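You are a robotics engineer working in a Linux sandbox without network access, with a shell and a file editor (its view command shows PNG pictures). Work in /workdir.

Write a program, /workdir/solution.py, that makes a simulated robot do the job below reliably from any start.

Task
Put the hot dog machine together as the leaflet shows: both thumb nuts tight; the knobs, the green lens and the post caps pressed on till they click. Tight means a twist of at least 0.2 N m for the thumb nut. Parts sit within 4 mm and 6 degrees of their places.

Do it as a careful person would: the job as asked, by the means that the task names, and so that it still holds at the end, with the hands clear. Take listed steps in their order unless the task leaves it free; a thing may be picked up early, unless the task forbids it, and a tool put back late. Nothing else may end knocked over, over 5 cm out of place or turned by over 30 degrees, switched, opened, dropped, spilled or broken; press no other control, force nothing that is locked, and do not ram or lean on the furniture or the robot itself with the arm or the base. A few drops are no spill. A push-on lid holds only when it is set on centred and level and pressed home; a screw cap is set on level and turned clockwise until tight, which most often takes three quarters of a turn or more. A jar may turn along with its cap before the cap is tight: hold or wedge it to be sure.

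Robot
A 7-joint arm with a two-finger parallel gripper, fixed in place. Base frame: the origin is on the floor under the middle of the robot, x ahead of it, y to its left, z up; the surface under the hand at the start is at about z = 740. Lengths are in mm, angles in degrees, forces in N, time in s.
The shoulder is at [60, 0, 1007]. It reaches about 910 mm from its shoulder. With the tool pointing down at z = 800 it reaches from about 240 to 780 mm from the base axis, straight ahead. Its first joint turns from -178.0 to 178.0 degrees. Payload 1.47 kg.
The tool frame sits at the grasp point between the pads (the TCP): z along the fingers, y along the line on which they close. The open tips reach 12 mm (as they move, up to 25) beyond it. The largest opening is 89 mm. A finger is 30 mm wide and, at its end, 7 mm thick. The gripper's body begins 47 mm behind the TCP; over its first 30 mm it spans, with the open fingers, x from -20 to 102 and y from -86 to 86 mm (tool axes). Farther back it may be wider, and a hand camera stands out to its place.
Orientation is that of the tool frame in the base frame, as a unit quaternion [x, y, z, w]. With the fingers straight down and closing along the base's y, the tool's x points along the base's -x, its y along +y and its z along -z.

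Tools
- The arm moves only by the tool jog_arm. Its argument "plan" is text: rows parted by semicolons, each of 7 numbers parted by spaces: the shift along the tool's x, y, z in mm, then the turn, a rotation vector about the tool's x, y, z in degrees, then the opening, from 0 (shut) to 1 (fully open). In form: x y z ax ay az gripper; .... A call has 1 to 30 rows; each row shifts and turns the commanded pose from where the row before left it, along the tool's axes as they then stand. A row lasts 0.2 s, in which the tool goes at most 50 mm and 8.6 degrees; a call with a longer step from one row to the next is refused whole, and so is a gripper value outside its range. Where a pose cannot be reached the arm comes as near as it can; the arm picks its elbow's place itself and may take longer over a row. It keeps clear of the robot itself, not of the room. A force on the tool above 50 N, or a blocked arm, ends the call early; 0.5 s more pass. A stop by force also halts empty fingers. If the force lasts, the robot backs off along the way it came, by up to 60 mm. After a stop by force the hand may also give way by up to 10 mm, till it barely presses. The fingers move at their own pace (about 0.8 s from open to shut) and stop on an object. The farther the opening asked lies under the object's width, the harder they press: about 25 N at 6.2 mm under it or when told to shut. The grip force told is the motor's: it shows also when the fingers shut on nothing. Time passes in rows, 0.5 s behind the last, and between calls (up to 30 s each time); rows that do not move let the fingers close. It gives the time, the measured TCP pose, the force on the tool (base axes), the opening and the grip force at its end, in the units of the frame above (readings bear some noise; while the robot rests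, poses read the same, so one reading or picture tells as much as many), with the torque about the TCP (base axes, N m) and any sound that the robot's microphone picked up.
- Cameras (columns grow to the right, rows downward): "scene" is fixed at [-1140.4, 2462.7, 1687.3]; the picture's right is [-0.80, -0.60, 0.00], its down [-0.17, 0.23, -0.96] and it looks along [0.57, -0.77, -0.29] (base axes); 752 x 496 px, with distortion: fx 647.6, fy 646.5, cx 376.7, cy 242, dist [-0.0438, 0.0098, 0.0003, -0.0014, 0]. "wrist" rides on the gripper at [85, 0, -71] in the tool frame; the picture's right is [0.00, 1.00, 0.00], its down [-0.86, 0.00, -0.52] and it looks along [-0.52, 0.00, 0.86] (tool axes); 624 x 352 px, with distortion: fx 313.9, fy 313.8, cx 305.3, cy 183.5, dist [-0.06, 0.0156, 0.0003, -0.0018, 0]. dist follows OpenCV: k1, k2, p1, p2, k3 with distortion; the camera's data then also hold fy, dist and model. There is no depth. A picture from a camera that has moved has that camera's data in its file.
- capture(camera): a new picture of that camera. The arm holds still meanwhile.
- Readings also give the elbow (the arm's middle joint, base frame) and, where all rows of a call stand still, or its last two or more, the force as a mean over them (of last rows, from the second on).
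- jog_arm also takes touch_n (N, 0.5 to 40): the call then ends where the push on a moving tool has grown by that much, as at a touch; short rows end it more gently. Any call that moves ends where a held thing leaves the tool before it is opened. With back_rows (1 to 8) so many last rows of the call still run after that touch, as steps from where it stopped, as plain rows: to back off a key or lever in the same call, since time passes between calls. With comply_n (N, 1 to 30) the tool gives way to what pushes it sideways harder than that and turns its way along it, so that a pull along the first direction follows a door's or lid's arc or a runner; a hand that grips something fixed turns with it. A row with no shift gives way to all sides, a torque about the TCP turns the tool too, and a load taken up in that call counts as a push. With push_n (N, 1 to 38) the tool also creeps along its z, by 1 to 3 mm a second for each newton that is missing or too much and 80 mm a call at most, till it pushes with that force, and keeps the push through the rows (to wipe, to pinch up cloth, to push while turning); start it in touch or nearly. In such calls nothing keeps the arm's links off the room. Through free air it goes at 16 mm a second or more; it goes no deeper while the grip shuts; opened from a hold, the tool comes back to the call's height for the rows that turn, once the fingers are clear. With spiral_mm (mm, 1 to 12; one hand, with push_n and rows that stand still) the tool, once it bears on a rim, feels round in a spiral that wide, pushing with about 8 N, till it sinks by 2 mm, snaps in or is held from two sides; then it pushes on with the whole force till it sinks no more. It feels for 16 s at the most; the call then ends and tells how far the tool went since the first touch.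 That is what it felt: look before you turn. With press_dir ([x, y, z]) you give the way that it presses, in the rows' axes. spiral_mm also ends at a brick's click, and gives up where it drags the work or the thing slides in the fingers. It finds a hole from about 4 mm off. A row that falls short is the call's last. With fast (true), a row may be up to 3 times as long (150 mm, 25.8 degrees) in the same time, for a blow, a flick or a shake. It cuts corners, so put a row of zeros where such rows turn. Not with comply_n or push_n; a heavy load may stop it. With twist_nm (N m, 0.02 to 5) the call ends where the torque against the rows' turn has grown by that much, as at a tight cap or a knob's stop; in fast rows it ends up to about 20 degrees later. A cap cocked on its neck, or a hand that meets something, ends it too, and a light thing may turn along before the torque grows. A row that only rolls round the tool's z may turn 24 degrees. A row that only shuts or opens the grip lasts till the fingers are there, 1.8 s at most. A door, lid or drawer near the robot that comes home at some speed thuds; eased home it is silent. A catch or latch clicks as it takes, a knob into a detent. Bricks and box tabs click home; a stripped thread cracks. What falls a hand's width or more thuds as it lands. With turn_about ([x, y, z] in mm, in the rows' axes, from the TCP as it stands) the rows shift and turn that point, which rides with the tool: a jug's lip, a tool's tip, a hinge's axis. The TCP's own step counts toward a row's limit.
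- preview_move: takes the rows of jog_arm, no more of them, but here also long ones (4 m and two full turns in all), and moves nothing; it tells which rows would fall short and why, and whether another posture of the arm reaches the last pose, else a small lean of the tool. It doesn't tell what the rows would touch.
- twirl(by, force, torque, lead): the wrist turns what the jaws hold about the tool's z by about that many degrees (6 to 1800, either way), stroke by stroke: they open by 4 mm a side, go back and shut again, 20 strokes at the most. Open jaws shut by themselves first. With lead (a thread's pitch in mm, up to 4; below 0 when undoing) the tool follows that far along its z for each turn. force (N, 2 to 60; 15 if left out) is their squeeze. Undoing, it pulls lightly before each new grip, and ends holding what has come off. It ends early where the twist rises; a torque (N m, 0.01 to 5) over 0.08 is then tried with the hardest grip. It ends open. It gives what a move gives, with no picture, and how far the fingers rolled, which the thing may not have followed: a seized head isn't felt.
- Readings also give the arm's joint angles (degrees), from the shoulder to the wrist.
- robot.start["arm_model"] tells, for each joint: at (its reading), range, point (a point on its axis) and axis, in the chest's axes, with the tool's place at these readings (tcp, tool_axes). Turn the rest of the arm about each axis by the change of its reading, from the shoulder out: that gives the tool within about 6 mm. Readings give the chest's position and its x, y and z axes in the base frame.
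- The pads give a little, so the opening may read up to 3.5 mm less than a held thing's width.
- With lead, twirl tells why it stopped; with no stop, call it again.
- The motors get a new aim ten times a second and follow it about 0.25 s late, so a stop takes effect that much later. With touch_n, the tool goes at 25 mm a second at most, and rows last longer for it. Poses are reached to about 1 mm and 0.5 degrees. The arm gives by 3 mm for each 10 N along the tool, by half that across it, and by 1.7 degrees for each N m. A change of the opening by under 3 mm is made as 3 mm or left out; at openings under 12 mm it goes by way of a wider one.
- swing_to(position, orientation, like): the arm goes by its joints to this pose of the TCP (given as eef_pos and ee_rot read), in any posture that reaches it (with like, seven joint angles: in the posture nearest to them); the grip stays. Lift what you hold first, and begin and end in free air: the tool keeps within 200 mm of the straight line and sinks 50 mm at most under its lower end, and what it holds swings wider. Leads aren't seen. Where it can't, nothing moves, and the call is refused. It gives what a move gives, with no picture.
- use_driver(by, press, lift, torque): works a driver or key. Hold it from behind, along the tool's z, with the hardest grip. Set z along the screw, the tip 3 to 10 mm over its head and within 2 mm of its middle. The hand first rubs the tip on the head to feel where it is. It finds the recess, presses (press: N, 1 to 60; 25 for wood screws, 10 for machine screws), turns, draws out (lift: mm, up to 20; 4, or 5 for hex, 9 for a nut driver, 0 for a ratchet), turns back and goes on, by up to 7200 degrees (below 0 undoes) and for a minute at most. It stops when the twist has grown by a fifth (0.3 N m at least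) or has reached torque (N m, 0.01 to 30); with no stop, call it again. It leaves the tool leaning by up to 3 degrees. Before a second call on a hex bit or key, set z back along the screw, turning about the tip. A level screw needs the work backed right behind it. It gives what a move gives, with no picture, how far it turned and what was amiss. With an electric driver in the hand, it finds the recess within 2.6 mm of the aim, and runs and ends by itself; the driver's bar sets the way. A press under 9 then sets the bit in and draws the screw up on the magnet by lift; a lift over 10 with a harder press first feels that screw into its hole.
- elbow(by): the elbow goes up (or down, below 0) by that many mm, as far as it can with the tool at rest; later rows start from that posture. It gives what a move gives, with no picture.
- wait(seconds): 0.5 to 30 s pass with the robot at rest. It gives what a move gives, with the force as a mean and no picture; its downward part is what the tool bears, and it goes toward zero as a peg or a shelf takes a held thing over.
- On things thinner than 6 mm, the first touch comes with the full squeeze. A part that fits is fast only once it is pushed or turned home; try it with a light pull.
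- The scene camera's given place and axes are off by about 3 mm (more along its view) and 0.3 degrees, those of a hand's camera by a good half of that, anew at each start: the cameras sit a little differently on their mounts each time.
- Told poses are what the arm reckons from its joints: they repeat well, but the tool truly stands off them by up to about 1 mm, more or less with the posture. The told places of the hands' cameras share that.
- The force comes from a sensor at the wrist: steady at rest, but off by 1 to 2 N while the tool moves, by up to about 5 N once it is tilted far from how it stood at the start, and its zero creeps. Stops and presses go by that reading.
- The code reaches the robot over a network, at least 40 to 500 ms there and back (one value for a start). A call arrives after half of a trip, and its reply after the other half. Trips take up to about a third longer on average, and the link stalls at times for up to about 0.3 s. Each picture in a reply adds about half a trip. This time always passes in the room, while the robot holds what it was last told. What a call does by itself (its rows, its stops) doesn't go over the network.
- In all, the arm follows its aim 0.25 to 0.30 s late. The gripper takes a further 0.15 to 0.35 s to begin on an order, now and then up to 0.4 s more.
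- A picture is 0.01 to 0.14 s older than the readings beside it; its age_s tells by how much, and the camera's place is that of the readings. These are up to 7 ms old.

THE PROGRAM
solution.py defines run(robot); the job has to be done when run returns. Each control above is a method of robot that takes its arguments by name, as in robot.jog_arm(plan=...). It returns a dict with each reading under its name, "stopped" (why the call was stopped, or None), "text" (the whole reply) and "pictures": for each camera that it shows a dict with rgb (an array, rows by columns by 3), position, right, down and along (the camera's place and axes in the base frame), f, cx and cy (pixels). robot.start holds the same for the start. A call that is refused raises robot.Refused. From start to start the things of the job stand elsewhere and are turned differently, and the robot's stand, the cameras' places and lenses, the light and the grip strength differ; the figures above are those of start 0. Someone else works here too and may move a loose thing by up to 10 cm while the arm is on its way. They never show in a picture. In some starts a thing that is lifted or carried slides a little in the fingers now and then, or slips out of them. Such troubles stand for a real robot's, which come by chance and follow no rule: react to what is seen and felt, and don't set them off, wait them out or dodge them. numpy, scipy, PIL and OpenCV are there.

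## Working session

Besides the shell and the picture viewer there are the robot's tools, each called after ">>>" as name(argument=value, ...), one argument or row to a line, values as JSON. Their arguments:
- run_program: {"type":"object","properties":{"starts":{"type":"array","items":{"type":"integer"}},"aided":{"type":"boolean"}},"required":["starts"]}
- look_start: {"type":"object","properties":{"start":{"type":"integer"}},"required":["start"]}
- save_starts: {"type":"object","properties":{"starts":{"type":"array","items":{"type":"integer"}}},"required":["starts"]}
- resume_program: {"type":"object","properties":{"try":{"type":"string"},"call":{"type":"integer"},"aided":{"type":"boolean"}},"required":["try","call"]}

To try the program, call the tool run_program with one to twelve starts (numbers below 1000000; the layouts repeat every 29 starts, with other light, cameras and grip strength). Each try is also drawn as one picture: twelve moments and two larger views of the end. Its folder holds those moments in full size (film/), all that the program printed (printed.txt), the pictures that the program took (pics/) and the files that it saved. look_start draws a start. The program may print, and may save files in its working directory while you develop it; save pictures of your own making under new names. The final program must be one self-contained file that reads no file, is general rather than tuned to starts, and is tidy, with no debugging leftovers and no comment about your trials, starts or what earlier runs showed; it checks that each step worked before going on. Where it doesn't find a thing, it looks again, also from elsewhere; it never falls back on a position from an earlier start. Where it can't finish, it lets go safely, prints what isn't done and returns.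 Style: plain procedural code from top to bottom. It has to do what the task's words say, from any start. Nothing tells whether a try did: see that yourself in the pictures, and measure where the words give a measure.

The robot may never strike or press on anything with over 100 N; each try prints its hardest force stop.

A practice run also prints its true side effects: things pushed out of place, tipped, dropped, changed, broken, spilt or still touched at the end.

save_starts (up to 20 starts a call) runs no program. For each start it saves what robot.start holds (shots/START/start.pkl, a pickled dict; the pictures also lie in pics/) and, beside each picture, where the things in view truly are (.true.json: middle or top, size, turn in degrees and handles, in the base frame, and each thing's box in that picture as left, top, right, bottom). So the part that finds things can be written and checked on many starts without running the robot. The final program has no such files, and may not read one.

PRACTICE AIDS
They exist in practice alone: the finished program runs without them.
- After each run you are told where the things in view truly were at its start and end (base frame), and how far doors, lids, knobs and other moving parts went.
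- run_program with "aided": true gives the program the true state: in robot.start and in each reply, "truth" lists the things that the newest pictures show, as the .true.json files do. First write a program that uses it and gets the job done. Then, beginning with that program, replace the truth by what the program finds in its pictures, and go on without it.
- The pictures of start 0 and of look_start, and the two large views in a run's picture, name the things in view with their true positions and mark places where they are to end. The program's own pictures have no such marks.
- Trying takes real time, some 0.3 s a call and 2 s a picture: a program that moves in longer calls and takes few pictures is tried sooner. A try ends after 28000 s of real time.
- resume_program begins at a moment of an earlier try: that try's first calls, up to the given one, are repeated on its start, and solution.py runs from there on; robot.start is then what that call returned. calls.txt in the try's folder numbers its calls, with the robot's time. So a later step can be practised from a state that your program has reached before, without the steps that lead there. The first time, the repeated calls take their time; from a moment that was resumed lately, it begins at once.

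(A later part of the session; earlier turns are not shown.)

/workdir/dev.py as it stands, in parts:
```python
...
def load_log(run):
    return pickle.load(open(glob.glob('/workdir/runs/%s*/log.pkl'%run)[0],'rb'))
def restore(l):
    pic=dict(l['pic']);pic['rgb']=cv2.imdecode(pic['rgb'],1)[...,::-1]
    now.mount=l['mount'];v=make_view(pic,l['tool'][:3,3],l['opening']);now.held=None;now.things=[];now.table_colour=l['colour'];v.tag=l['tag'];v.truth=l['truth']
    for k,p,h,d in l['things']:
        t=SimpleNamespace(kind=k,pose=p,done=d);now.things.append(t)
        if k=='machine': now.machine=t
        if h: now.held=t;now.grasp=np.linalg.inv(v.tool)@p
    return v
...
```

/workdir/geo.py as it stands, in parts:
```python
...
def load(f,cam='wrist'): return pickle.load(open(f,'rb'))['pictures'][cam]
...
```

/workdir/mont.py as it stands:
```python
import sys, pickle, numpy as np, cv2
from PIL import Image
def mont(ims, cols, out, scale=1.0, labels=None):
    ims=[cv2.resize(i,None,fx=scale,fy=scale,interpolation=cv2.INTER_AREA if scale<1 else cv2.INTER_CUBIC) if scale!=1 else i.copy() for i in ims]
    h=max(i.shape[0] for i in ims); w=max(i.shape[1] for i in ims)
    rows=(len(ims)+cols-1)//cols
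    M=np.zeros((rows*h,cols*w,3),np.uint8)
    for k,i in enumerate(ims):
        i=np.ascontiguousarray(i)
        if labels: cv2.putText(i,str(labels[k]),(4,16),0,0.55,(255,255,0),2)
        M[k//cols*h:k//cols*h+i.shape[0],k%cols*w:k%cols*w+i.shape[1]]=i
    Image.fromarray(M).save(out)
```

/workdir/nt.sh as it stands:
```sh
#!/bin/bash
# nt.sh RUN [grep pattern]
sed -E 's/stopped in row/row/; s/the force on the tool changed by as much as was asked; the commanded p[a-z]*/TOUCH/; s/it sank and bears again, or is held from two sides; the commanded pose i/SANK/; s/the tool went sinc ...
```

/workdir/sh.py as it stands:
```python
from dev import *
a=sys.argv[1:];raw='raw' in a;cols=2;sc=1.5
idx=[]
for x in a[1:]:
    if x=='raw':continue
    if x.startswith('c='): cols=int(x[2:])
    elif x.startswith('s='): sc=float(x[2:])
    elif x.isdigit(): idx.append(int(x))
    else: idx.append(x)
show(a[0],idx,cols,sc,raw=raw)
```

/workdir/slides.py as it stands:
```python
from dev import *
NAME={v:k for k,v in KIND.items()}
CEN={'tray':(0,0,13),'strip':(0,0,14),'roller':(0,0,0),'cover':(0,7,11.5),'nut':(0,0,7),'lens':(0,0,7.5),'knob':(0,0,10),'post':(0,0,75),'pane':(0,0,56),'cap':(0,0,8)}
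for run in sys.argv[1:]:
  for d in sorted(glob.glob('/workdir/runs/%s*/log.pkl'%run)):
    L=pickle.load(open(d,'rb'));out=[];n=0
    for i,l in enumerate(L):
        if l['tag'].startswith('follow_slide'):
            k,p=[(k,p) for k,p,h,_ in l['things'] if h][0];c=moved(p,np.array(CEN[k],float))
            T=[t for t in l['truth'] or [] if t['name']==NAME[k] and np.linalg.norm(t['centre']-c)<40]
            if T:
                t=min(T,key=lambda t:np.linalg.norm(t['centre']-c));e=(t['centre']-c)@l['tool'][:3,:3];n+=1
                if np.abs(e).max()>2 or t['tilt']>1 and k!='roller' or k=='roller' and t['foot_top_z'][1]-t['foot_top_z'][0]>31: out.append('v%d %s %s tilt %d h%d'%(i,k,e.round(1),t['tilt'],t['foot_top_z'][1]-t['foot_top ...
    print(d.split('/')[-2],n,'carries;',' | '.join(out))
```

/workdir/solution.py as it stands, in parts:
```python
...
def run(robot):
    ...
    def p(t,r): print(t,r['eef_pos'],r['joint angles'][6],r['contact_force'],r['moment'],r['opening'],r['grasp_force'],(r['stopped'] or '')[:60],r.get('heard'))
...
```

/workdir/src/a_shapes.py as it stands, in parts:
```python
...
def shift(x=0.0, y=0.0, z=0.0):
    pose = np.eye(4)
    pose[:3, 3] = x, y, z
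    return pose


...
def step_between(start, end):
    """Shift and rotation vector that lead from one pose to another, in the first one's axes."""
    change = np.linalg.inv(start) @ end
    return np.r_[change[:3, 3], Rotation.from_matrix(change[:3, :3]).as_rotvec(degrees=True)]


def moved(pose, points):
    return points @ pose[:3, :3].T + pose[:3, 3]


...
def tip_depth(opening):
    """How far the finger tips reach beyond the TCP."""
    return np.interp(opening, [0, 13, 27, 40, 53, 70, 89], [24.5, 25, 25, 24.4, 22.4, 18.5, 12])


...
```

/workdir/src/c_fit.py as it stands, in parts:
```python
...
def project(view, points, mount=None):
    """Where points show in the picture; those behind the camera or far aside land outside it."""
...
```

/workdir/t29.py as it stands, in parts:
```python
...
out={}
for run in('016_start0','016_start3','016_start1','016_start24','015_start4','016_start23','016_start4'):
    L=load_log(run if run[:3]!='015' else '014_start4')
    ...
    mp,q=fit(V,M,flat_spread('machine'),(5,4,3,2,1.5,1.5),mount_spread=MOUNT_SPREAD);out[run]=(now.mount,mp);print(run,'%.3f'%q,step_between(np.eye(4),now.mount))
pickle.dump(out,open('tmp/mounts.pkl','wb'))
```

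View /workdir/start0/pics/000_scene.png

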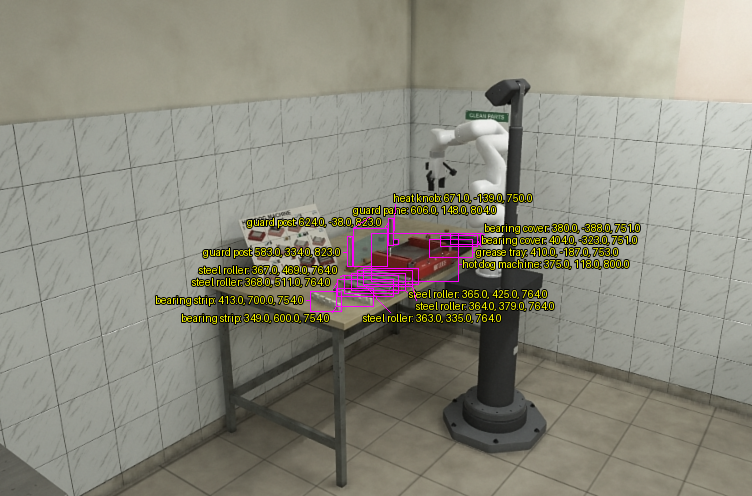

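```bash
cd /workdir && python3 sh.py 016_start0 2 3 4 6 8 9 s=1.3 c=2 && ls runs/016_start0 && python3 - <<'E'
from dev import *
L=load_log('016_start0')
print([(i,l['tag'][:22]) for i,l in enumerate(L)])
E
```

```text
calls.txt
film
film.png
log.pkl
notes.txt
pics
printed.txt
solution.py
[(0, 'look_round/find_machin'), (1, 'look_round/find_machin'), (2, 'look_round/look_over_t'), (3, 'look_round/look_over_t'), (4, 'look_round/look_over_t'), (5, 'look_round/look_over_t'), (6, 'look_round/look_over_t'), (7, 'look_round/look_over_t'), (8, 'look_round/look_over_t'), (9, 'look_round/look_over_t'), (10, 'look_round/look_over_t'), (11, 'look_from/look_over_ma'), (12, 'look_from/look_over_ma'), (13, 'look_from/look_over_ma'), (14, 'look_from/look_over_ma'), (15, 'look_from/look_over_ma'), (16, 'look_from/look_over_ma'), (17, 'look_from/look_over_ma'), (18, 'look_above/pick_up tra'), (19, 'look_from/look_for tra'), (20, 'look_from/look_for tra'), (21, 'look_above/pick_up tra'), (22, 'pick_up/pick_up tray'), (23, 'pick_up/pick_up tray'), (24, 'follow_slide/fit_part '), (25, 'look_above/pick_up tra'), (26, 'pick_up/pick_up tray'), (27, 'pick_up/pick_up tray'), (28, 'follow_slide/fit_part '), (29, 'look_above/pick_up tra'), (30, 'pick_up/pick_up tray'), (31, 'pick_up/pick_up tray'), (32, 'follow_slide/fit_part '), (33, 'look_above/is_seated t'), (34, 'look_above/pick_up str'), (35, 'pick_up/pick_up strip'), (36, 'pick_up/pick_up strip'), (37, 'follow_slide/fit_part '), (38, 'look_above/is_seated s'), (39, 'look_above/pick_up str'), (40, 'pick_up/pick_up strip'), (41, 'pick_up/pick_up strip'), (42, 'look_above/pick_up str'), (43, 'pick_up/pick_up strip'), (44, 'pick_up/pick_up strip'), (45, 'follow_slide/fit_part '), (46, 'look_above/is_seated s'), (47, 'look_above/pick_up rol'), (48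, 'look_above/pick_up rol'), (49, 'pick_up/pick_up roller'), (50, 'pick_up/pick_up roller'), (51, 'follow_slide/fit_part '), (52, 'look_above/is_seated r'), (53, 'look_above/pick_up rol'), (54, 'pick_up/pick_up roller'), (55, 'pick_up/pick_up roller'), (56, 'follow_slide/fit_part '), (57, 'look_above/is_seated r'), (58, 'look_above/pick_up rol'), (59, 'pick_up/pick_up roller'), (60, 'pick_up/pick_up roller'), (61, 'follow_slide/fit_part '), (62, 'look_above/is_seated r'), (63, 'look_above/pick_up rol'), (64, 'pick_up/pick_up roller'), (65, 'pick_up/pick_up roller'), (66, 'follow_slide/fit_part '), (67, 'look_above/is_seated r'), (68, 'look_round/look_over_t'), (69, 'look_round/look_over_t'), (70, 'look_round/look_over_t'), (71, 'look_round/look_over_t'), (72, 'look_round/look_over_t'), (73, 'look_round/look_over_t'), (74, 'look_round/look_over_t'), (75, 'look_round/look_over_t'), (76, 'look_round/look_over_t'), (77, 'look_above/pick_up rol'), (78, 'look_from/look_for rol'), (79, 'look_from/look_for rol'), (80, 'look_above/pick_up rol'), (81, 'look_from/look_for rol'), (82, 'look_from/look_for rol'), (83, 'look_above/pick_up rol'), (84, 'look_from/look_for rol'), (85, 'look_from/look_for rol'), (86, 'look_above/pick_up rol'), (87, 'pick_up/pick_up roller'), (88, 'pick_up/pick_up roller'), (89, 'follow_slide/fit_part '), (90, 'look_above/is_seated r'), (91, 'look_above/pick_up cov'), (92, 'pick_up/pick_up cover'), (93, 'pick_up/pick_up cover'), (94, 'follow_slide/fit_part '), (95, 'look_above/is_seated c'), (96, 'look_above/pick_up cov'), (97, 'pick_up/pick_up cover'), (98, 'pick_up/pick_up cover'), (99, 'follow_slide/fit_part '), (100, 'look_above/is_seated c'), (101, 'look_above/pick_up nut'), (102, 'pick_up/pick_up nut'), (103, 'pick_up/pick_up nut'), (104, 'follow_slide/fit_part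 '), (105, 'look_above/is_seated n'), (106, 'look_above/pick_up nut'), (107, 'pick_up/pick_up nut'), (108, 'pick_up/pick_up nut'), (109, 'follow_slide/fit_part '), (110, 'look_above/is_seated n'), (111, 'look_above/pick_up len'), (112, 'pick_up/pick_up lens'), (113, 'pick_up/pick_up lens'), (114, 'follow_slide/fit_part '), (115, 'look_above/is_seated l'), (116, 'look_above/pick_up kno'), (117, 'pick_up/pick_up knob'), (118, 'pick_up/pick_up knob'), (119, 'follow_slide/fit_part '), (120, 'look_above/is_seated k'), (121, 'look_above/pick_up kno'), (122, 'look_from/look_for kno'), (123, 'look_from/look_for kno'), (124, 'look_above/pick_up kno'), (125, 'pick_up/pick_up knob'), (126, 'pick_up/pick_up knob'), (127, 'follow_slide/fit_part '), (128, 'look_above/is_seated k'), (129, 'look_above/pick_up pos'), (130, 'pick_up/pick_up post'), (131, 'pick_up/pick_up post'), (132, 'follow_slide/fit_part '), (133, 'look_above/is_seated p'), (134, 'look_above/pick_up pos'), (135, 'pick_up/pick_up post'), (136, 'pick_up/pick_up post'), (137, 'follow_slide/fit_part '), (138, 'look_above/is_seated p'), (139, 'look_above/post_top po'), (140, 'look_above/post_top po'), (141, 'look_above/pick_up pan'), (142, 'pick_up/pick_up pane'), (143, 'pick_up/pick_up pane'), (144, 'follow_slide/fit_part '), (145, 'look_above/is_seated p'), (146, 'look_above/post_top pa'), (147, 'look_above/pick_up cap'), (148, 'pick_up/pick_up cap'), (149, 'pick_up/pick_up cap'), (150, 'follow_slide/fit_part '), (151, 'look_above/is_seated c'), (152, 'look_above/post_top ca'), (153, 'look_above/pick_up cap'), (154, 'pick_up/pick_up cap'), (155, 'pick_up/pick_up cap'), (156, 'look_from/look_for cap'), (157, 'look_from/look_for cap'), (158, 'look_above/post_top ca'), (159, 'look_above/pick_up cap'), (160, 'pick_up/pick_up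 cap'), (161, 'look_from/look_for cap'), (162, 'look_from/look_for cap'), (163, 'look_above/pick_up cap'), (164, 'look_from/look_for cap'), (165, 'look_from/look_for cap'), (166, 'look_above/post_top ca'), (167, 'look_above/pick_up cap'), (168, 'pick_up/pick_up cap'), (169, 'look_from/look_for cap'), (170, 'look_from/look_for cap'), (171, 'look_above/post_top ca'), (172, 'look_above/pick_up cap'), (173, 'pick_up/pick_up cap'), (174, 'look_from/look_for cap'), (175, 'look_from/look_for cap'), (176, 'look_above/post_top ca'), (177, 'look_above/pick_up cap'), (178, 'pick_up/pick_up cap'), (179, 'look_from/look_for cap'), (180, 'look_from/look_for cap'), (181, 'look_above/pick_up cap')]
```

View /workdir/tmp/a.png

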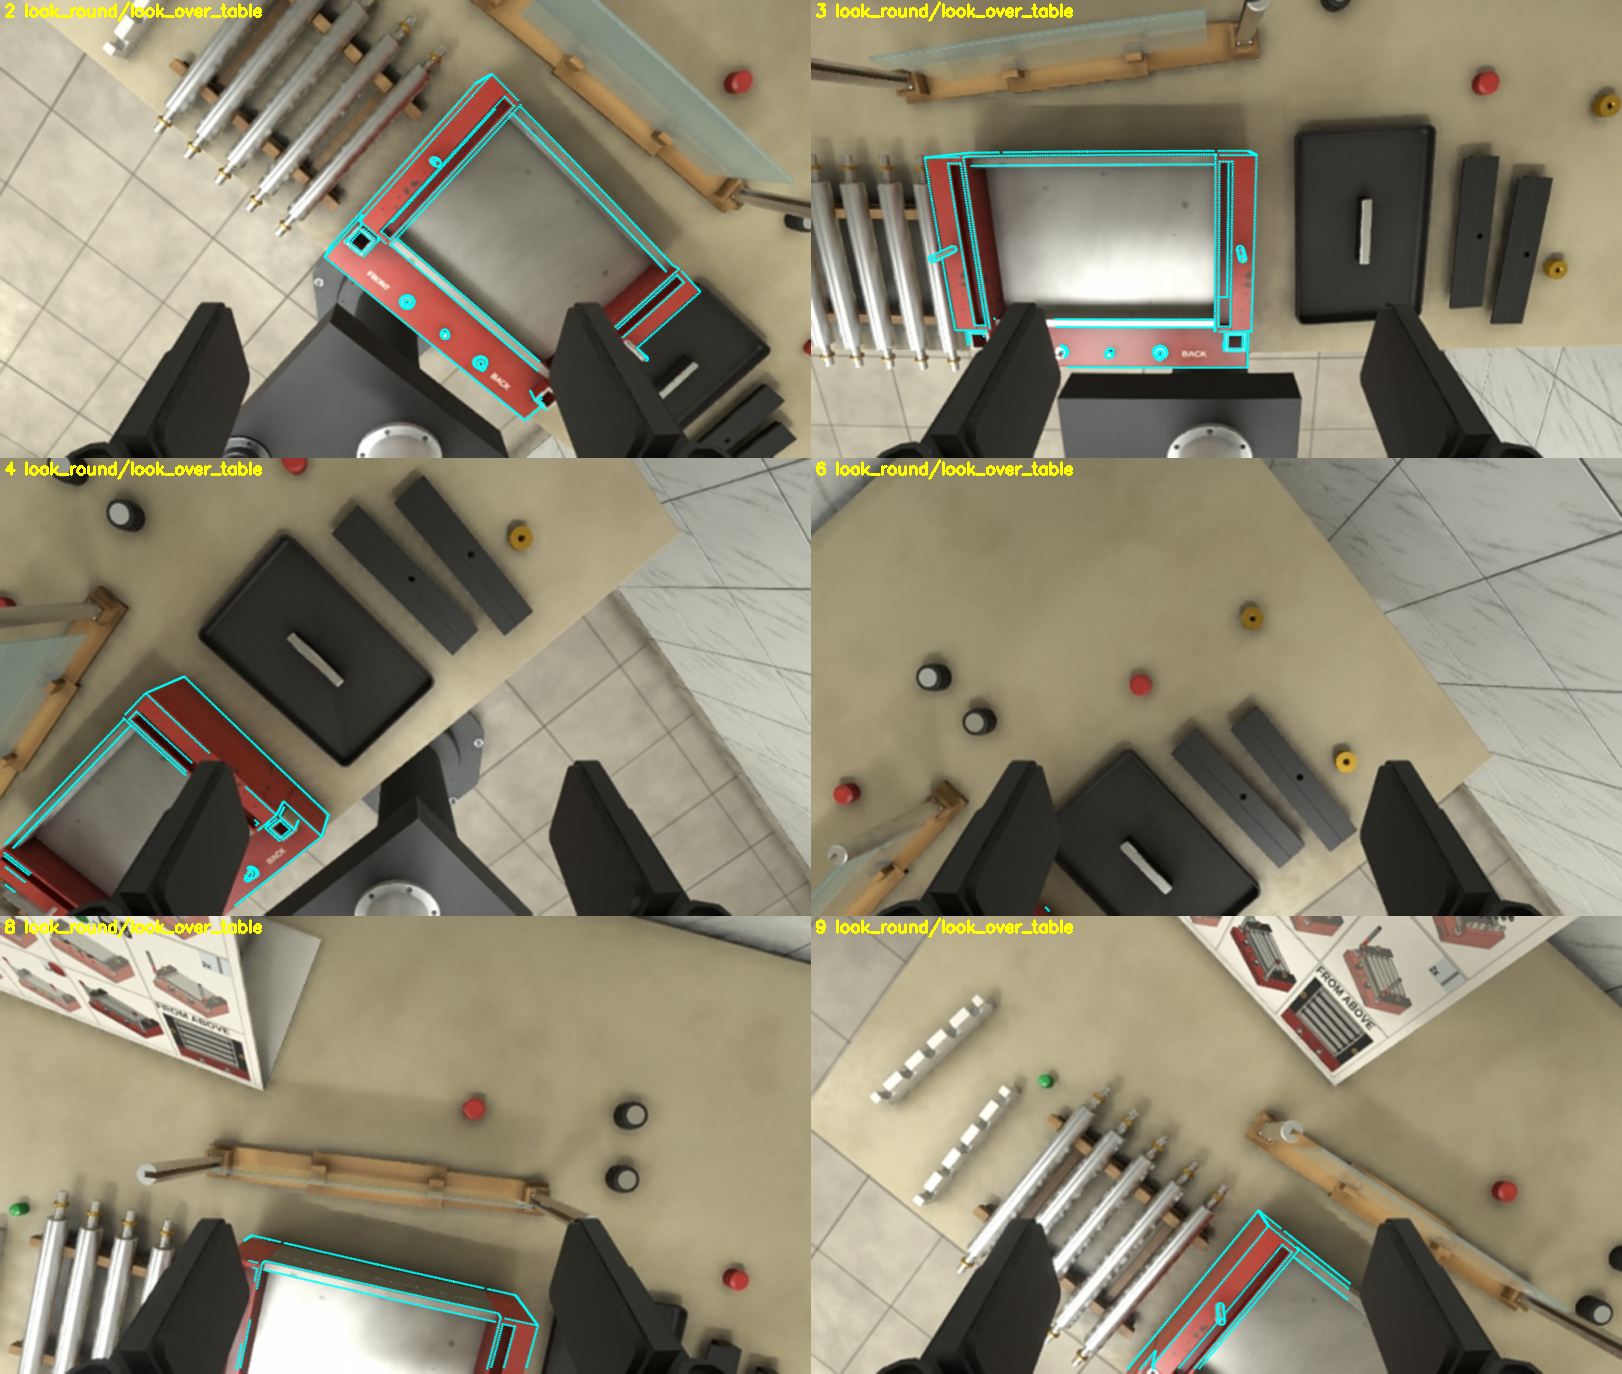

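```bash
cd /workdir && cat > t31.py <<'E'
from dev import *
M=pickle.load(open('tmp/mounts.pkl','rb'))
np.set_printoptions(precision=1)
rows=[]
for run in('016_start0','016_start3','015_start4','016_start24'):
    L=load_log(run)
    for i,l in enumerate(L):
        if l['tag'].startswith('follow_slide'):
            b=restore(l);Tb=now.things;hb=now.held;g=now.grasp;k=hb.kind;n=Tb.index(hb) if False else [t is hb for t in Tb].index(True)
            now.mount=M[run][0]
            def F(v,dz=0,w=(5,3,2,1.5)):
                piv=v.tool@shift(z=tip_depth(v.opening)-8);p,q=fit([v],now.held,[2,0,2,0,3,0],w,start=shift(z=-dz)@v.tool@g,pivot=piv)
                return step_between(piv,p@np.linalg.inv(v.tool@g)@piv)[[0,2,4]],q
            B=[F(b,dz) for dz in(0,4,8,12)]
            a=restore(L[i-1]);now.mount=M[run][0]
            if len(now.things)!=len(Tb): continue
            now.held=now.things[n];now.grasp=g;A=F(a)
            j=int(np.argmax([q+.05*(n==0) for n,(_,q) in enumerate(B)]))
            rows.append((k,'%s %3d %-6s grip %s q%.2f | diff %s q%.2f j%d'%(run[-7:],i,k,A[0],A[1],B[j][0]-A[0],B[j][1],j)))
for k,r in sorted(rows,key=lambda r:r[0]): print(r)
E
python3 t31.py; for r in 015_start4 016_start0 016_start1 016_start3 016_start23 016_start24 014_start; do grep -H "left the tool" runs/$r*/notes.txt | cut -c1-200; done
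```

```text
_start0 150 cap    grip [-2.6  0.6  0.2] q0.94 | diff [-0.3  0.3 -0.1] q0.79 j0
_start0  94 cover  grip [-0.5  0.6  0.2] q0.89 | diff [ 0.1 -0.1 -0.2] q0.85 j0
_start0  99 cover  grip [-1.7  0.4  0.1] q0.87 | diff [-0.3  0.5  0.4] q0.75 j0
_start3  73 cover  grip [1.1 0.4 1.9] q0.38 | diff [-1.   0.6 -3.1] q0.59 j0
_start3  78 cover  grip [-2.8  1.  -0.4] q0.58 | diff [7.5 0.  2.2] q0.76 j1
_start4   3 cover  grip [-0.3  0.5  0.2] q0.98 | diff [-0.2  0.2 -0.3] q0.82 j0
_start4   8 cover  grip [-0.2  0.2 -0.2] q0.90 | diff [-0.2  0.2  0.1] q0.91 j0
start24  72 cover  grip [0.2 0.  0.2] q0.70 | diff [-1.1  1.2 -0.5] q0.73 j0
start24  80 cover  grip [-1.7  0.7  0.3] q0.85 | diff [ 0.4 -0.5 -0.3] q0.60 j0
start24  86 cover  grip [-0.2  0.2 -0.5] q0.90 | diff [-0.5  0.7  0.7] q0.90 j0
_start0 119 knob   grip [-0.3 -0.4  0.3] q0.68 | diff [-0.1  0.  -0.1] q0.77 j0
_start0 127 knob   grip [-0.6 -0.5  0.4] q0.77 | diff [-0.2  0.1 -0.2] q0.75 j0
_start4  31 knob   grip [ 1.1 -0.7 -0.1] q0.75 | diff [-0.3  0.2 -0.2] q0.75 j0
_start4  35 knob   grip [ 0.4 -0.6  0. ] q0.73 | diff [-0.3  0.2 -0.3] q0.74 j0
_start4  40 knob   grip [ 1.1 -0.9 -0.1] q0.73 | diff [-0.2  0.2 -0.2] q0.76 j0
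_start0 114 lens   grip [ 0.9 -0.5 -1.5] q0.54 | diff [-0.6  0.3  0.9] q0.74 j0
_start3  96 lens   grip [-0.6 -0.2 -0.5] q0.55 | diff [-0.2  0.2 -0.3] q0.59 j0
_start4  26 lens   grip [-0.1  0.  -0.1] q0.47 | diff [ 0.1 -0.3 -1.1] q0.67 j0
_start0 104 nut    grip [-1.1  0.1 -0.1] q0.78 | diff [ 0.2 -0.3  0.1] q0.79 j0
_start0 109 nut    grip [-1.2 -0.  -0.3] q0.67 | diff [ 0.1 -0.1  0.1] q0.78 j0
_start3  83 nut    grip [-0.9  0.2  0.2] q0.53 | diff [-0.4  0.3 -0.2] q0.57 j0
_start3  91 nut    grip [-2.   0.7  0. ] q0.61 | diff [ 0.9 -0.9  0.2] q0.59 j0
_start4  13 nut    grip [ 0.9  0.3 -0.4] q0.78 | diff [-0.1  1.7 -0.9] q0.69 j0
_start4  21 nut    grip [ 0.8 -0.1 -0.6] q0.76 | diff [-0.2  0.1 -0.4] q0.70 j0
_start0 144 pane   grip [-0.   0.6 -1.5] q0.86 | diff [ 0.  -0.6  1.6] q0.94 j0
_start4  57 pane   grip [-0.  -0.2 -1.3] q0.96 | diff [-0.   1.6 -1.2] q0.90 j0
_start4  63 pane   grip [ 0.1  0.6 -3.2] q0.94 | diff [0.1 1.9 5. ] q0.92 j1
_start4  69 pane   grip [-0.1 -0.1 -0.2] q0.80 | diff [0.2 2.4 2.5] q0.93 j1
_start4  75 pane   grip [-0.1  0.  -1.1] q0.97 | diff [ 0.1 -0.5  1.6] q0.95 j0
_start4  81 pane   grip [-0.1 -0.2 -0.4] q0.90 | diff [ 0.2 -0.1  0.1] q0.90 j0
_start4  87 pane   grip [ 0.2  0.5 -3.1] q0.95 | diff [-0.1 -0.7  2. ] q0.82 j0
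_start4  93 pane   grip [ 0.   0.7 -3.1] q0.94 | diff [0.1 1.8 5.3] q0.93 j1
_start0 132 post   grip [-0.1  0.3 -0. ] q0.36 | diff [-1.2  0.8  0.7] q0.75 j0
_start0 137 post   grip [-1.2  0.3 -0.3] q0.72 | diff [-1.   1.3  0.4] q0.89 j0
_start4  45 post   grip [-0.2 -1.2  0.3] q0.54 | diff [-0.9  0.7 -0.5] q0.57 j0
_start4  50 post   grip [-1.4  1.7  1.5] q0.73 | diff [ 0.6 -2.1 -1.2] q0.82 j0
_start0  51 roller grip [ 0.  -0.7  0.2] q0.89 | diff [ 0.   0.3 -0.4] q0.77 j0
_start0  56 roller grip [ 0.1 -0.9 -0. ] q0.88 | diff [-0.   0.1  0.4] q0.86 j0
_start0  61 roller grip [ 0.  -1.  -0.2] q0.93 | diff [-0.   0.5  0.1] q0.77 j0
_start0  66 roller grip [ 0.  -1.  -0.4] q0.83 | diff [0.  0.7 0.5] q1.00 j0
_start0  89 roller grip [-0.  -5.6 -2.1] q0.98 | diff [ 0.2  1.3 -0.7] q0.80 j0
_start3  48 roller grip [-0.   1.1 -0.4] q0.62 | diff [-0.1 -2.4  2.9] q0.55 j0
_start3  53 roller grip [-0.1  0.4 -1.7] q0.69 | diff [-1.   9.  -4.4] q0.49 j3
_start3  58 roller grip [-0.  -0.2 -2.1] q0.59 | diff [-0.2  3.6 -0.5] q0.53 j1
_start3  63 roller grip [-0.   1.1 -1.7] q0.62 | diff [-0.   0.5  0. ] q0.58 j0
_start3  68 roller grip [-0.   1.1 -1.7] q0.60 | diff [ 0.  -5.1  1.9] q0.90 j0
start24  42 roller grip [-0.  -1.5  0.2] q0.62 | diff [-0.   0.5  0.2] q0.66 j0
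start24  47 roller grip [ 0.  -1.3 -1.7] q0.63 | diff [-0.2  1.2  1.7] q0.58 j0
start24  52 roller grip [ 0.2 -3.7 -3.8] q0.52 | diff [-0.   1.  -0.6] q0.47 j0
start24  57 roller grip [-0.1 -0.6  0.5] q0.72 | diff [0.  0.2 0.1] q0.65 j0
start24  66 roller grip [-0.1 -1.3  0.1] q0.91 | diff [ 0.  -0.2  0.3] q0.79 j1
_start0  37 strip  grip [-1.   0.7 -0.4] q0.65 | diff [0.  0.  0.1] q0.65 j0
_start0  45 strip  grip [-1.   0.8 -0.4] q0.80 | diff [-0.1 -0.3  0.1] q0.71 j0
_start3  29 strip  grip [-1.2  0.3 -0.6] q0.43 | diff [ 1.  12.3 -0.6] q0.50 j3
_start3  43 strip  grip [-0.7 -0.4 -0.1] q0.48 | diff [0.5 7.3 0.2] q0.50 j2
start24  29 strip  grip [ 0.  -0.2 -0.6] q0.70 | diff [ 0.3 -0.3  0.4] q0.64 j0
start24  37 strip  grip [-0.8  0.  -0.6] q0.75 | diff [ 0.3 -0.3  0.2] q0.61 j0
_start0  24 tray   grip [-1.3  0.  -0.2] q0.42 | diff [ 2.2 11.1  0.5] q0.35 j3
_start0  28 tray   grip [-1.5 -0.1 -0.2] q0.38 | diff [2.  3.6 0.4] q0.34 j1
_start0  32 tray   grip [-0.6  0.1  0. ] q0.39 | diff [1.3 0.1 0.1] q0.33 j0
_start3  21 tray   grip [ 0.5 -0.3 -0.5] q0.36 | diff [-0.1  0.5  0.3] q0.38 j0
start24  21 tray   grip [ 0.2 -0.2 -0.2] q0.36 | diff [-0.8  0.5  0.3] q0.31 j0
runs/016_start0/notes.txt:694 2090    . jog_arm {} stopped in row 16: the held thing left the tool; the commanded pose is now the measured on  {'heard': 'thud, thud, thud'} F [1.3, 0.0, -0.3] M [0.04,
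runs/016_start3/notes.txt: 81  162    . jog_arm {} stopped in row 3: the held thing left the tool; the commanded pose is now the measured one  {} F [0.1, 0.7, 0.2] M [-0.11, 0.01, 0.0] open 0.0
runs/016_start24/notes.txt:294  532    . jog_arm {} stopped in row 2: the held thing left the tool; the commanded pose is now the measured one  {} F [-2.0, 0.0, 14.7] M [0.13, 0.18, 0.04] open 6.7
```

```bash
cd /workdir && python3 slides.py 014 015 016; ./nt.sh 016_start3 | sed -n 1,75p | cut -c1-170
```

```text
014_start0 2 carries; v26 strip [-0.5  0.   3.9] tilt 3 h39
014_start1 6 carries; 
014_start23 1 carries; 
014_start24 0 carries; 
014_start3 4 carries; v21 tray [-2.5  1.1  0.3] tilt 0 h26 | v31 strip [-1.9 -0.8  2.3] tilt 3 h36 | v36 roller [-2.5  1.4  0.5] tilt 5 h27
014_start4 8 carries; v31 strip [ 0.6 -0.4  2.9] tilt 3 h36 | v46 roller [ 1.5 -0.8  2.6] tilt 1 h25 | v56 roller [1.6 0.3 1.4] tilt 20 h32
015_start4 0 carries; 
016_start0 20 carries; v24 tray [-1.4  0.  11.1] tilt 0 h26 | v28 tray [-0.8 -0.9  7.6] tilt 0 h26 | v89 roller [-0.5 -0.8 -3.6] tilt 15 h41
016_start1 16 carries; v56 roller [-2.3  0.2  0.1] tilt 6 h28 | v88 nut [-0.3  0.8 26.5] tilt 0 h14 | v92 nut [ 0.8  3.4 26.3] tilt 0 h14 | v96 nut [-0.5  1.3 26.8] tilt 0 h14 | v100 nut [ 0.6  2.9 26.3] tilt 0 h14 | v104 nut [-0.1  0.8 26.7] tilt 0 h14
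016_start23 7 carries; 
016_start24 11 carries; v52 roller [ 2.5  0.3 -7.1] tilt 7 h34 | v57 roller [-0.3  0.3  0.7] tilt 23 h32 | v86 cover [-0.5 -0.5 -0.3] tilt 2 h29
016_start3 13 carries; v43 strip [-2.6  0.   3.5] tilt 3 h38 | v48 roller [-2.2  0.3 -0.5] tilt 7 h27 | v58 roller [-2.9  1.1  0.2] tilt 6 h26
016_start4 2 carries; 
 6 9 fit find_machine machine v1 [ 2.3 -4.1 0. 0. 0. -0.7] q0.66
 28 34 fit survey machine v10 [ 1.3 -1.2 0. 0. 0. -0.1] q0.87
 28 34 find holder 1/1 [([583, -38, 740], 93)]
 28 34 fit find_guard post v10 [ 0.1 -1.1 0. -0.2 -0. 0. ] q0.81
 28 34 fit find_guard post v10 [-0.1 0.7 0. 0.1 0. 0. ] q0.85
 28 34 fit find_guard pane v10 [-0.3 -1. 0. 0.3 0. 0. ] q0.63
 28 34 find tray 1/1 [([411, -281, 740], -1)]
 28 34 find strip 2/2 [([355, 496, 740], -2), ([353, 569, 740], 23)]
 28 34 find roller 5/5 [([403, 417, 763], -179), ([405, 331, 763], 1), ([404, 375, 763], 1), ([405, 284, 764], 1), ([406, 244, 759], 2)]
 28 34 fit find_parts roller v10 [-0.2 0.3 0. 0. 0. 0. ] q0.72
 28 34 fit find_parts roller v10 [ 0.2 -0.2 0. 0. 0. 0. ] q0.74
 28 34 fit find_parts roller v10 [ 0.1 -0.3 0. 0. 0. 0. ] q0.71
 28 34 fit find_parts roller v10 [ 0.2 0. 0. 0. 0. -0. ] q0.71
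 28 34 fit find_parts roller v10 [-0.4 -1.9 0. 0. 0. 0.1] q0.56
 28 34 find cover 2/2 [([376, -415, 740], -3), ([375, -492, 740], -2)]
 28 34 find nut 2/2 [([434, -583, 740], 0), ([799, -247, 740], 0)]
 28 34 find lens 1/1 [([544, 569, 740], 0)]
 28 34 find knob 2/2 [([748, -471, 740], 0), ([557, -420, 740], 0)]
 28 34 find cap 2/2 [([681, -59, 740], 0), ([376, -555, 740], 0)]
 42 95 REFUSED swing_to it found no way there; nothing moved [ 45.8 -34.2 -15.5 161.6 -24. 42. 48. ] [346. 151. 901.]
 49 107 fit survey machine v17 [ 0.6 0.5 0. 0. 0. -0.1] q0.81
 49 107 == tray at [ 411. -281. 740.] cost 23.3 open 28 roll 37 -90 lean 0 0 fit_part
 53 121 fit refit tray v18 [-0.2 -1.2 0. 0. 0. -0.1] q0.53
 57 126 fit refit tray v19 [-0.8 0.2 0. 0. 0. -0.1] q0.39
 60 129 held 12.0
 62 134 fit follow_slide tray v20 [-0.8 0. 0.4 0. 0.3 0. ] q0.34
 62 134 fit follow_slide tray v21 [ 0.4 0.3 0.3 0. 0.8 -0. ] q0.30
 64 135 . {'touch_n': 5} row 17: TOUCH F [-0.2, 0.4, -3.1] M [-0.06, -0.03, 0.01] open 12.0
 64 139 feel_down True [ 0.6 0.7 0.1 0. 0.1 -0.1]
 70 146 fit is_seated tray v22 [-0.5 1.2 -0.1 -1.9 1.4 0.3] q0.50
 70 146 == strip at [353. 569. 740.] cost 23.7 open 28 roll -38 -19 lean 0 0 fit_part
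 74 155 fit refit strip v23 [ 0.7 -1.1 0. 0. 0. -0.4] q0.85
 78 160 fit refit strip v24 [-0.4 -0.2 0. 0. 0. -0. ] q0.74
 81 162 . row 3: the held thing left the tool; the commanded pose is now the measured one {} F [0.1, 0.7, 0.2] M [-0.11, 0.01, 0.0] open 0.0
 81 163 !! MISHAP the arm was stopped on its way tool [377. 577. 813.] open 0.0
 83 165 == strip at [355. 496. 740.] cost 23.8 open 28 roll -59 -19 lean 0 0 fit_part
 86 169 fit refit strip v26 [ 0.6 0.1 0. 0. 0. -0.2] q0.93
 90 174 fit refit strip v27 [-0.5 -0.6 0. 0. 0. 0.1] q0.75
 93 177 held 12.0
 95 182 fit follow_slide strip v28 [-0.5 -0.3 -0.7 0. 0.4 -0. ] q0.73
 95 182 fit follow_slide strip v29 [-0.1 -0.2 -0.6 0. 0.4 -0. ] q0.75
 97 184 . {'touch_n': 5} row 10: TOUCH F [-0.2, 0.1, 0.9] M [-0.07, 0.07, 0.05] open 12.0
 97 187 feel_down True [-0.1 0.5 -0.1 0.2 -0.1 -0.1]
103 195 fit is_seated strip v30 [-0.8 0.3 -1.3 0.2 0.1 -0.1] q0.93
125 220 find strip 1/1 [([356, 571, 740], 24)]
125 220 == strip at [356. 571. 740.] cost 23.7 open 28 roll -38 19 lean 0 0 fit_part
128 230 fit refit strip v40 [-0.4 -0.8 0. 0. 0. -0.1] q0.89
132 236 fit refit strip v41 [-0.6 -0.1 0. 0. 0. 0. ] q0.68
135 239 held 12.0
138 248 fit follow_slide strip v42 [-1.2 -0.7 -0.8 -0. 0.3 -0. ] q0.84
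138 248 fit follow_slide strip v43 [-0.2 -0.4 -3.9 -0. -2.5 0. ] q0.78
140 249 . {'touch_n': 5} row 5: TOUCH F [-0.1, -0.1, -0.5] M [-0.05, -0.02, 0.0] open 12.0
140 251 feel_down True [ 1. -0.1 7.8 0.1 -0.2 0.2]
141 251 . {'push_n': 10, 'spiral_mm': 3} row 8: SANK {'went': [-0.6, 0.0, -6.8]} F [-0.3, 0.1, 0.9] M [-0.06, -0.02, 0.0] open 12.0
141 254 push_down None [-0.8 -0.2 -0. 0. 1.3 0.3]
147 261 fit is_seated strip v44 [-1.4 -0.5 -0.8 0.1 0.2 0.1] q0.97
147 261 == roller at [405. 331. 764.] cost 25.7 open 34 roll -43 -90 lean 0 0 fit_part
151 269 fit refit roller v45 [ 1. -0.2 0. 0. 0. -0.2] q0.81
155 274 fit refit roller v46 [ 0. -0.3 0. 0. 0. 0. ] q0.95
158 277 held 23.5
160 282 fit follow_slide roller v47 [ 0. 0.1 1. -0. 0.2 -0. ] q0.92
160 282 fit follow_slide roller v48 [-0.2 0.4 -3. 0. 1.8 -0. ] q0.49
162 283 . {'touch_n': 5} row 10: TOUCH F [-0.5, 0.0, -1.6] M [-0.04, 0.01, -0.03] open 23.5
162 285 feel_down True [ 0.1 -0.8 0.4 -0. 0. 0.1]
167 292 fit is_seated roller v49 [ 0. -0.7 1.2 -0. -1.4 0.2] q0.84
167 292 == roller at [406. 242. 764.] cost 28.4 open 31 roll -33 -90 lean 0 0 fit_part
171 298 fit refit roller v50 [ 0.5 -0.4 0. 0. 0. -0.8] q0.85
175 303 fit refit roller v51 [-0. -1.4 0. 0. 0. -0.6] q0.95
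178 306 held 23.5
180 311 fit follow_slide roller v52 [ 0. -0.2 0.8 0. 0.1 -0. ] q0.98
180 311 fit follow_slide roller v53 [-0. 0.5 -0.2 -0. -0. -0. ] q0.81
182 312 . {'touch_n': 5} row 8: TOUCH F [-2.1, -1.3, -0.4] M [-0.02, 0.13, 0.0] open 23.5
182 314 feel_down True [-0.2 -0.5 4. 0.1 -0. 0.1]
183 314 . {'push_n': 10, 'spiral_mm': 3} row 8: SANK {'went': [0.0, -1.3, -0.4]} F [-0.6, 0.7, 0.6] M [-0.12, 0.08, 0.02] open 23.5
183 321 push_down None [ 1.2 -0.7 -0.1 -0.5 -0.1 -0.2]
```

```bash
cd /workdir && cat > t32.py <<'E'
from dev import *
M=pickle.load(open('tmp/mounts.pkl','rb'))
L=load_log('016_start0');ims=[]
for i in (111,18):
    v=restore(L[i]);now.mount=M['016_start0'][0];now.things=[]
    im=cv2.resize(np.clip((v.image/255)**.45*255,0,255).astype(np.uint8),None,fx=4,fy=4,interpolation=cv2.INTER_CUBIC)
    tip,pad=tip_depth(v.opening),v.opening/2
    for x in (-15,-10,-5,0,5,10,15):
        for z in (0,5,10,15,20,30):
            a=project(v,moved(v.tool,np.array([[x,pad,tip-z]])))[0];cv2.circle(im,tuple(np.round((a+.5)*4-.5).astype(int)),2,(0,255,255) if z else (255,0,0),-1)
    c=np.round(project(v,moved(v.tool,np.array([[0,pad,tip-15]])))[0]*4).astype(int)
    ims.append(im[c[1]-220:c[1]+220,c[0]-250:c[0]+250])
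mont(ims,2,'tmp/a.png',1,['a','b'])
E
python3 t32.py; ./nt.sh 015_start4 'tip z|snap|click' | head -20;./nt.sh 016_start0 'tip z|snap|click' | head -20
```

```text
354 1053 . {'push_n': 30, 'spiral_mm': 3} row 8: SANK {'went': [0.7, -0.4, -10.0], 'heard': 'snap'} F [-0.9, -0.7, 0.1] M [0.04, -0.09, 0.04] open 15.5
397 1132 . {'push_n': 30, 'spiral_mm': 3} row 8: SANK {'went': [0.2, -0.7, -16.5], 'heard': 'snap'} F [0.6, 0.7, 2.1] M [-0.02, 0.03, 0.03] open 32.9
418 1172 . {'push_n': 30, 'spiral_mm': 3} row 8: SANK {'went': [-0.1, -0.7, -15.9], 'heard': 'snap'} F [-0.5, -1.7, 0.7] M [0.06, -0.29, 0.05] open 33.5
490 1714 feel_down True tip z above top 1.9
491 1714 . {'push_n': 30} {'heard': 'snap'} F [-8.8, -7.7, 30.2] M [-0.24, 0.54, 0.06] open 0.0
491 1716 push_down None tip z above top 0.5
516 1765 feel_down True tip z above top 1.8
517 1765 . {'push_n': 30} {'heard': 'snap'} F [-7.9, -6.8, 29.1] M [-0.45, 0.6, 0.03] open 0.0
517 1767 push_down None tip z above top 0.4
553 1836 feel_down True tip z above top 1.2
554 1836 . {'push_n': 30} {'heard': 'snap'} F [-14.1, -4.6, 32.0] M [-0.15, 0.7, -0.01] open 0.0
554 1838 push_down None tip z above top -0.5
673 2057 feel_down True tip z above top 3.9
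674 2057 . {'push_n': 30} {'heard': 'snap'} F [-0.5, -2.0, 30.9] M [-0.24, 0.44, 0.03] open 0.0
674 2059 push_down None tip z above top 2.4
```

View /workdir/tmp/a.png

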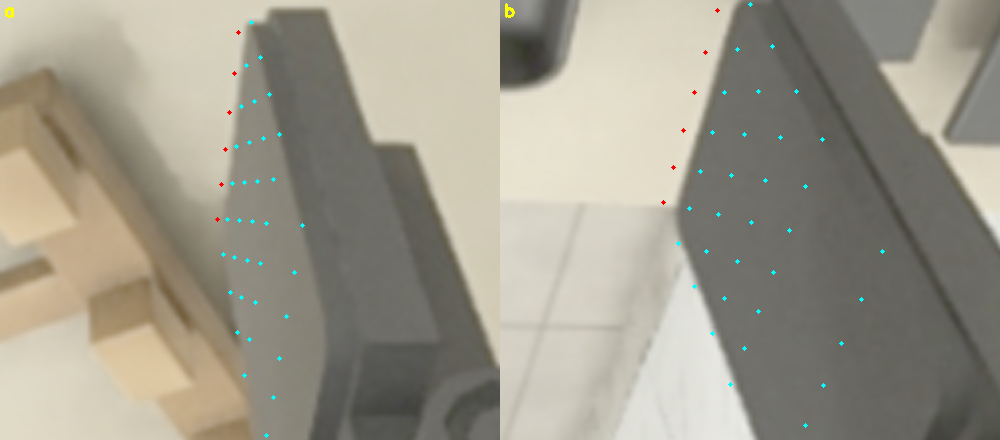

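```bash
cd /workdir && tail -45 solution.py | cut -c1-220; cat runs/019_start1/printed.txt | cut -c1-200 | tail -40; tail -20 runs/018_start1/printed.txt | cut -c1-200
```

```text
import numpy as np
def run(robot):
    def j(rows,g,**k):
        r=robot.jog_arm(plan='; '.join(' '.join(map(str,list(x)+[g])) for x in rows),**k);return r
    def p(t,r): print(t,r['eef_pos'],r['joint angles'][6],r['contact_force'],r['moment'],r['opening'],r['grasp_force'],(r['stopped'] or '')[:60],r.get('heard'))
    Z=[0]*6
    from scipy.spatial.transform import Rotation as R
    st=robot.start;d=R.from_quat(st['ee_rot']).inv().apply(np.array([389,-198.8,876.5])-st['eef_pos'])
    p('s',j([list(d.round(2))+[0,0,0]],.43))
    p('shut',j([Z,Z],0))
    for i in range(6): p('turn',j([[0,0,0,0,0,1.5]],0))
    p('open',j([Z,Z],.43));p('dn',j([[0,0,1.5,0,0,-8]],.43))
    for t in (0.25,0.3,0.35,0.4):
        p('shut',j([Z,Z],0))
        p('tw%s'%t,j([[0,0,0,0,0,1.0]]*15,0,twist_nm=t))
        p('open',j([Z,Z],.43))
    j([[0,0,-30,0,0,0]],.43)
s [389.3, -198.4, 876.7] -9.5 [-0.3, 0.2, 0.1] [-0.03, -0.03, 0.02] 38.8 0.0  None
shut [388.8, -199.8, 876.7] -9.6 [-1.5, -2.5, 0.0] [-0.12, -0.01, 0.06] 25.7 27.9  None
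turn [389.0, -199.8, 876.7] -8.3 [-1.6, -3.1, 0.4] [-0.12, -0.01, 0.33] 25.7 27.6  None
turn [388.9, -199.9, 876.6] -7.4 [0.2, -2.7, 0.4] [-0.16, 0.05, 0.27] 25.7 28.3  None
turn [389.1, -199.9, 876.6] -5.3 [0.8, -2.2, 0.2] [-0.13, 0.0, 0.29] 25.7 28.1  None
turn [389.0, -199.9, 876.5] -3.7 [-1.8, -2.7, 0.6] [-0.09, 0.03, 0.26] 25.7 28.2  None
turn [389.2, -200.0, 876.5] -2.2 [-1.7, -3.4, 0.1] [-0.04, -0.03, 0.17] 26.0 28.4  None
turn [389.0, -200.0, 876.5] -0.8 [-2.0, -2.8, 0.8] [-0.06, -0.01, 0.21] 26.0 27.1  None
open [388.8, -198.9, 876.4] -0.1 [-0.1, 0.0, 0.0] [-0.01, -0.01, 0.02] 38.1 0.0  None
dn [389.2, -198.9, 875.1] -8.4 [-0.4, 0.1, 0.0] [-0.02, -0.05, 0.02] 38.1 0.1  None
shut [388.7, -199.8, 875.1] -8.4 [-1.4, -2.7, 0.3] [0.01, -0.06, 0.05] 25.7 27.3  None
tw0.25 [388.6, -200.0, 875.0] 5.9 [-2.0, -5.3, 0.2] [-0.09, -0.05, 0.13] 26.0 28.2  None
open [388.5, -200.0, 875.0] 6.0 [0.0, 0.1, 0.2] [-0.02, 0.01, 0.02] 38.1 0.1  None
shut [388.5, -200.0, 875.1] 6.0 [0.2, 0.2, 0.1] [-0.03, 0.02, 0.14] 26.0 28.3  None
tw0.3 [388.2, -200.0, 875.1] 20.4 [-1.7, -2.5, 0.1] [-0.1, 0.02, 0.23] 25.2 27.5  None
open [389.0, -198.8, 875.1] 21.2 [0.0, 0.1, 0.0] [-0.01, 0.0, 0.02] 38.4 0.0  None
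shut [387.9, -199.5, 875.0] 21.2 [-3.0, -1.5, 1.0] [-0.03, 0.12, 0.02] 25.2 27.9  None
tw0.35 [387.7, -199.2, 874.8] 35.6 [-3.6, -2.7, 0.7] [-0.07, 0.04, 0.17] 26.0 27.5  None
open [387.7, -199.2, 874.7] 35.6 [-0.1, 0.1, -0.2] [-0.02, -0.01, 0.01] 38.1 0.1  None
shut [387.7, -199.2, 874.8] 35.6 [-0.4, 0.2, 0.1] [-0.03, -0.07, -0.08] 26.0 27.8  None
tw0.4 [387.7, -199.3, 874.8] 50.2 [-2.6, -1.0, 1.3] [-0.04, 0.13, 0.23] 25.2 28.0  None
open [389.0, -198.7, 875.1] 50.9 [-0.1, -0.1, 0.0] [0.0, -0.02, 0.01] 38.4 0.0  None
turn [391.2, -200.8, 890.6] -3.5 [-0.2, 0.3, 0.0] [-0.05, -0.03, 0.01] 0.0 22.2  None
turn [391.2, -200.8, 890.6] -2.0 [-0.2, 0.2, 0.0] [-0.04, -0.02, 0.02] 0.0 22.7  None
turn [391.1, -200.7, 890.5] -0.5 [-0.1, 0.0, 0.2] [0.0, -0.01, 0.02] 0.0 23.2  None
open [391.1, -200.7, 890.5] -0.5 [-0.1, 0.1, 0.1] [-0.02, 0.0, 0.02] 38.1 0.1  None
Traceback (most recent call last):
  File "solution.py", line 10, in run
    p('open',j([Z,Z],.43));p('dn',j([[0,0,2,0,0,-9]],.43))
                                  ~^^^^^^^^^^^^^^^^^^^^^^
  File "solution.py", line 4, in j
    r=robot.jog_arm(plan='; '.join(' '.join(map(str,list(x)+[g])) for x in rows),**k);return r
Refused: row 1 steps farther than a row can; nothing moved
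```

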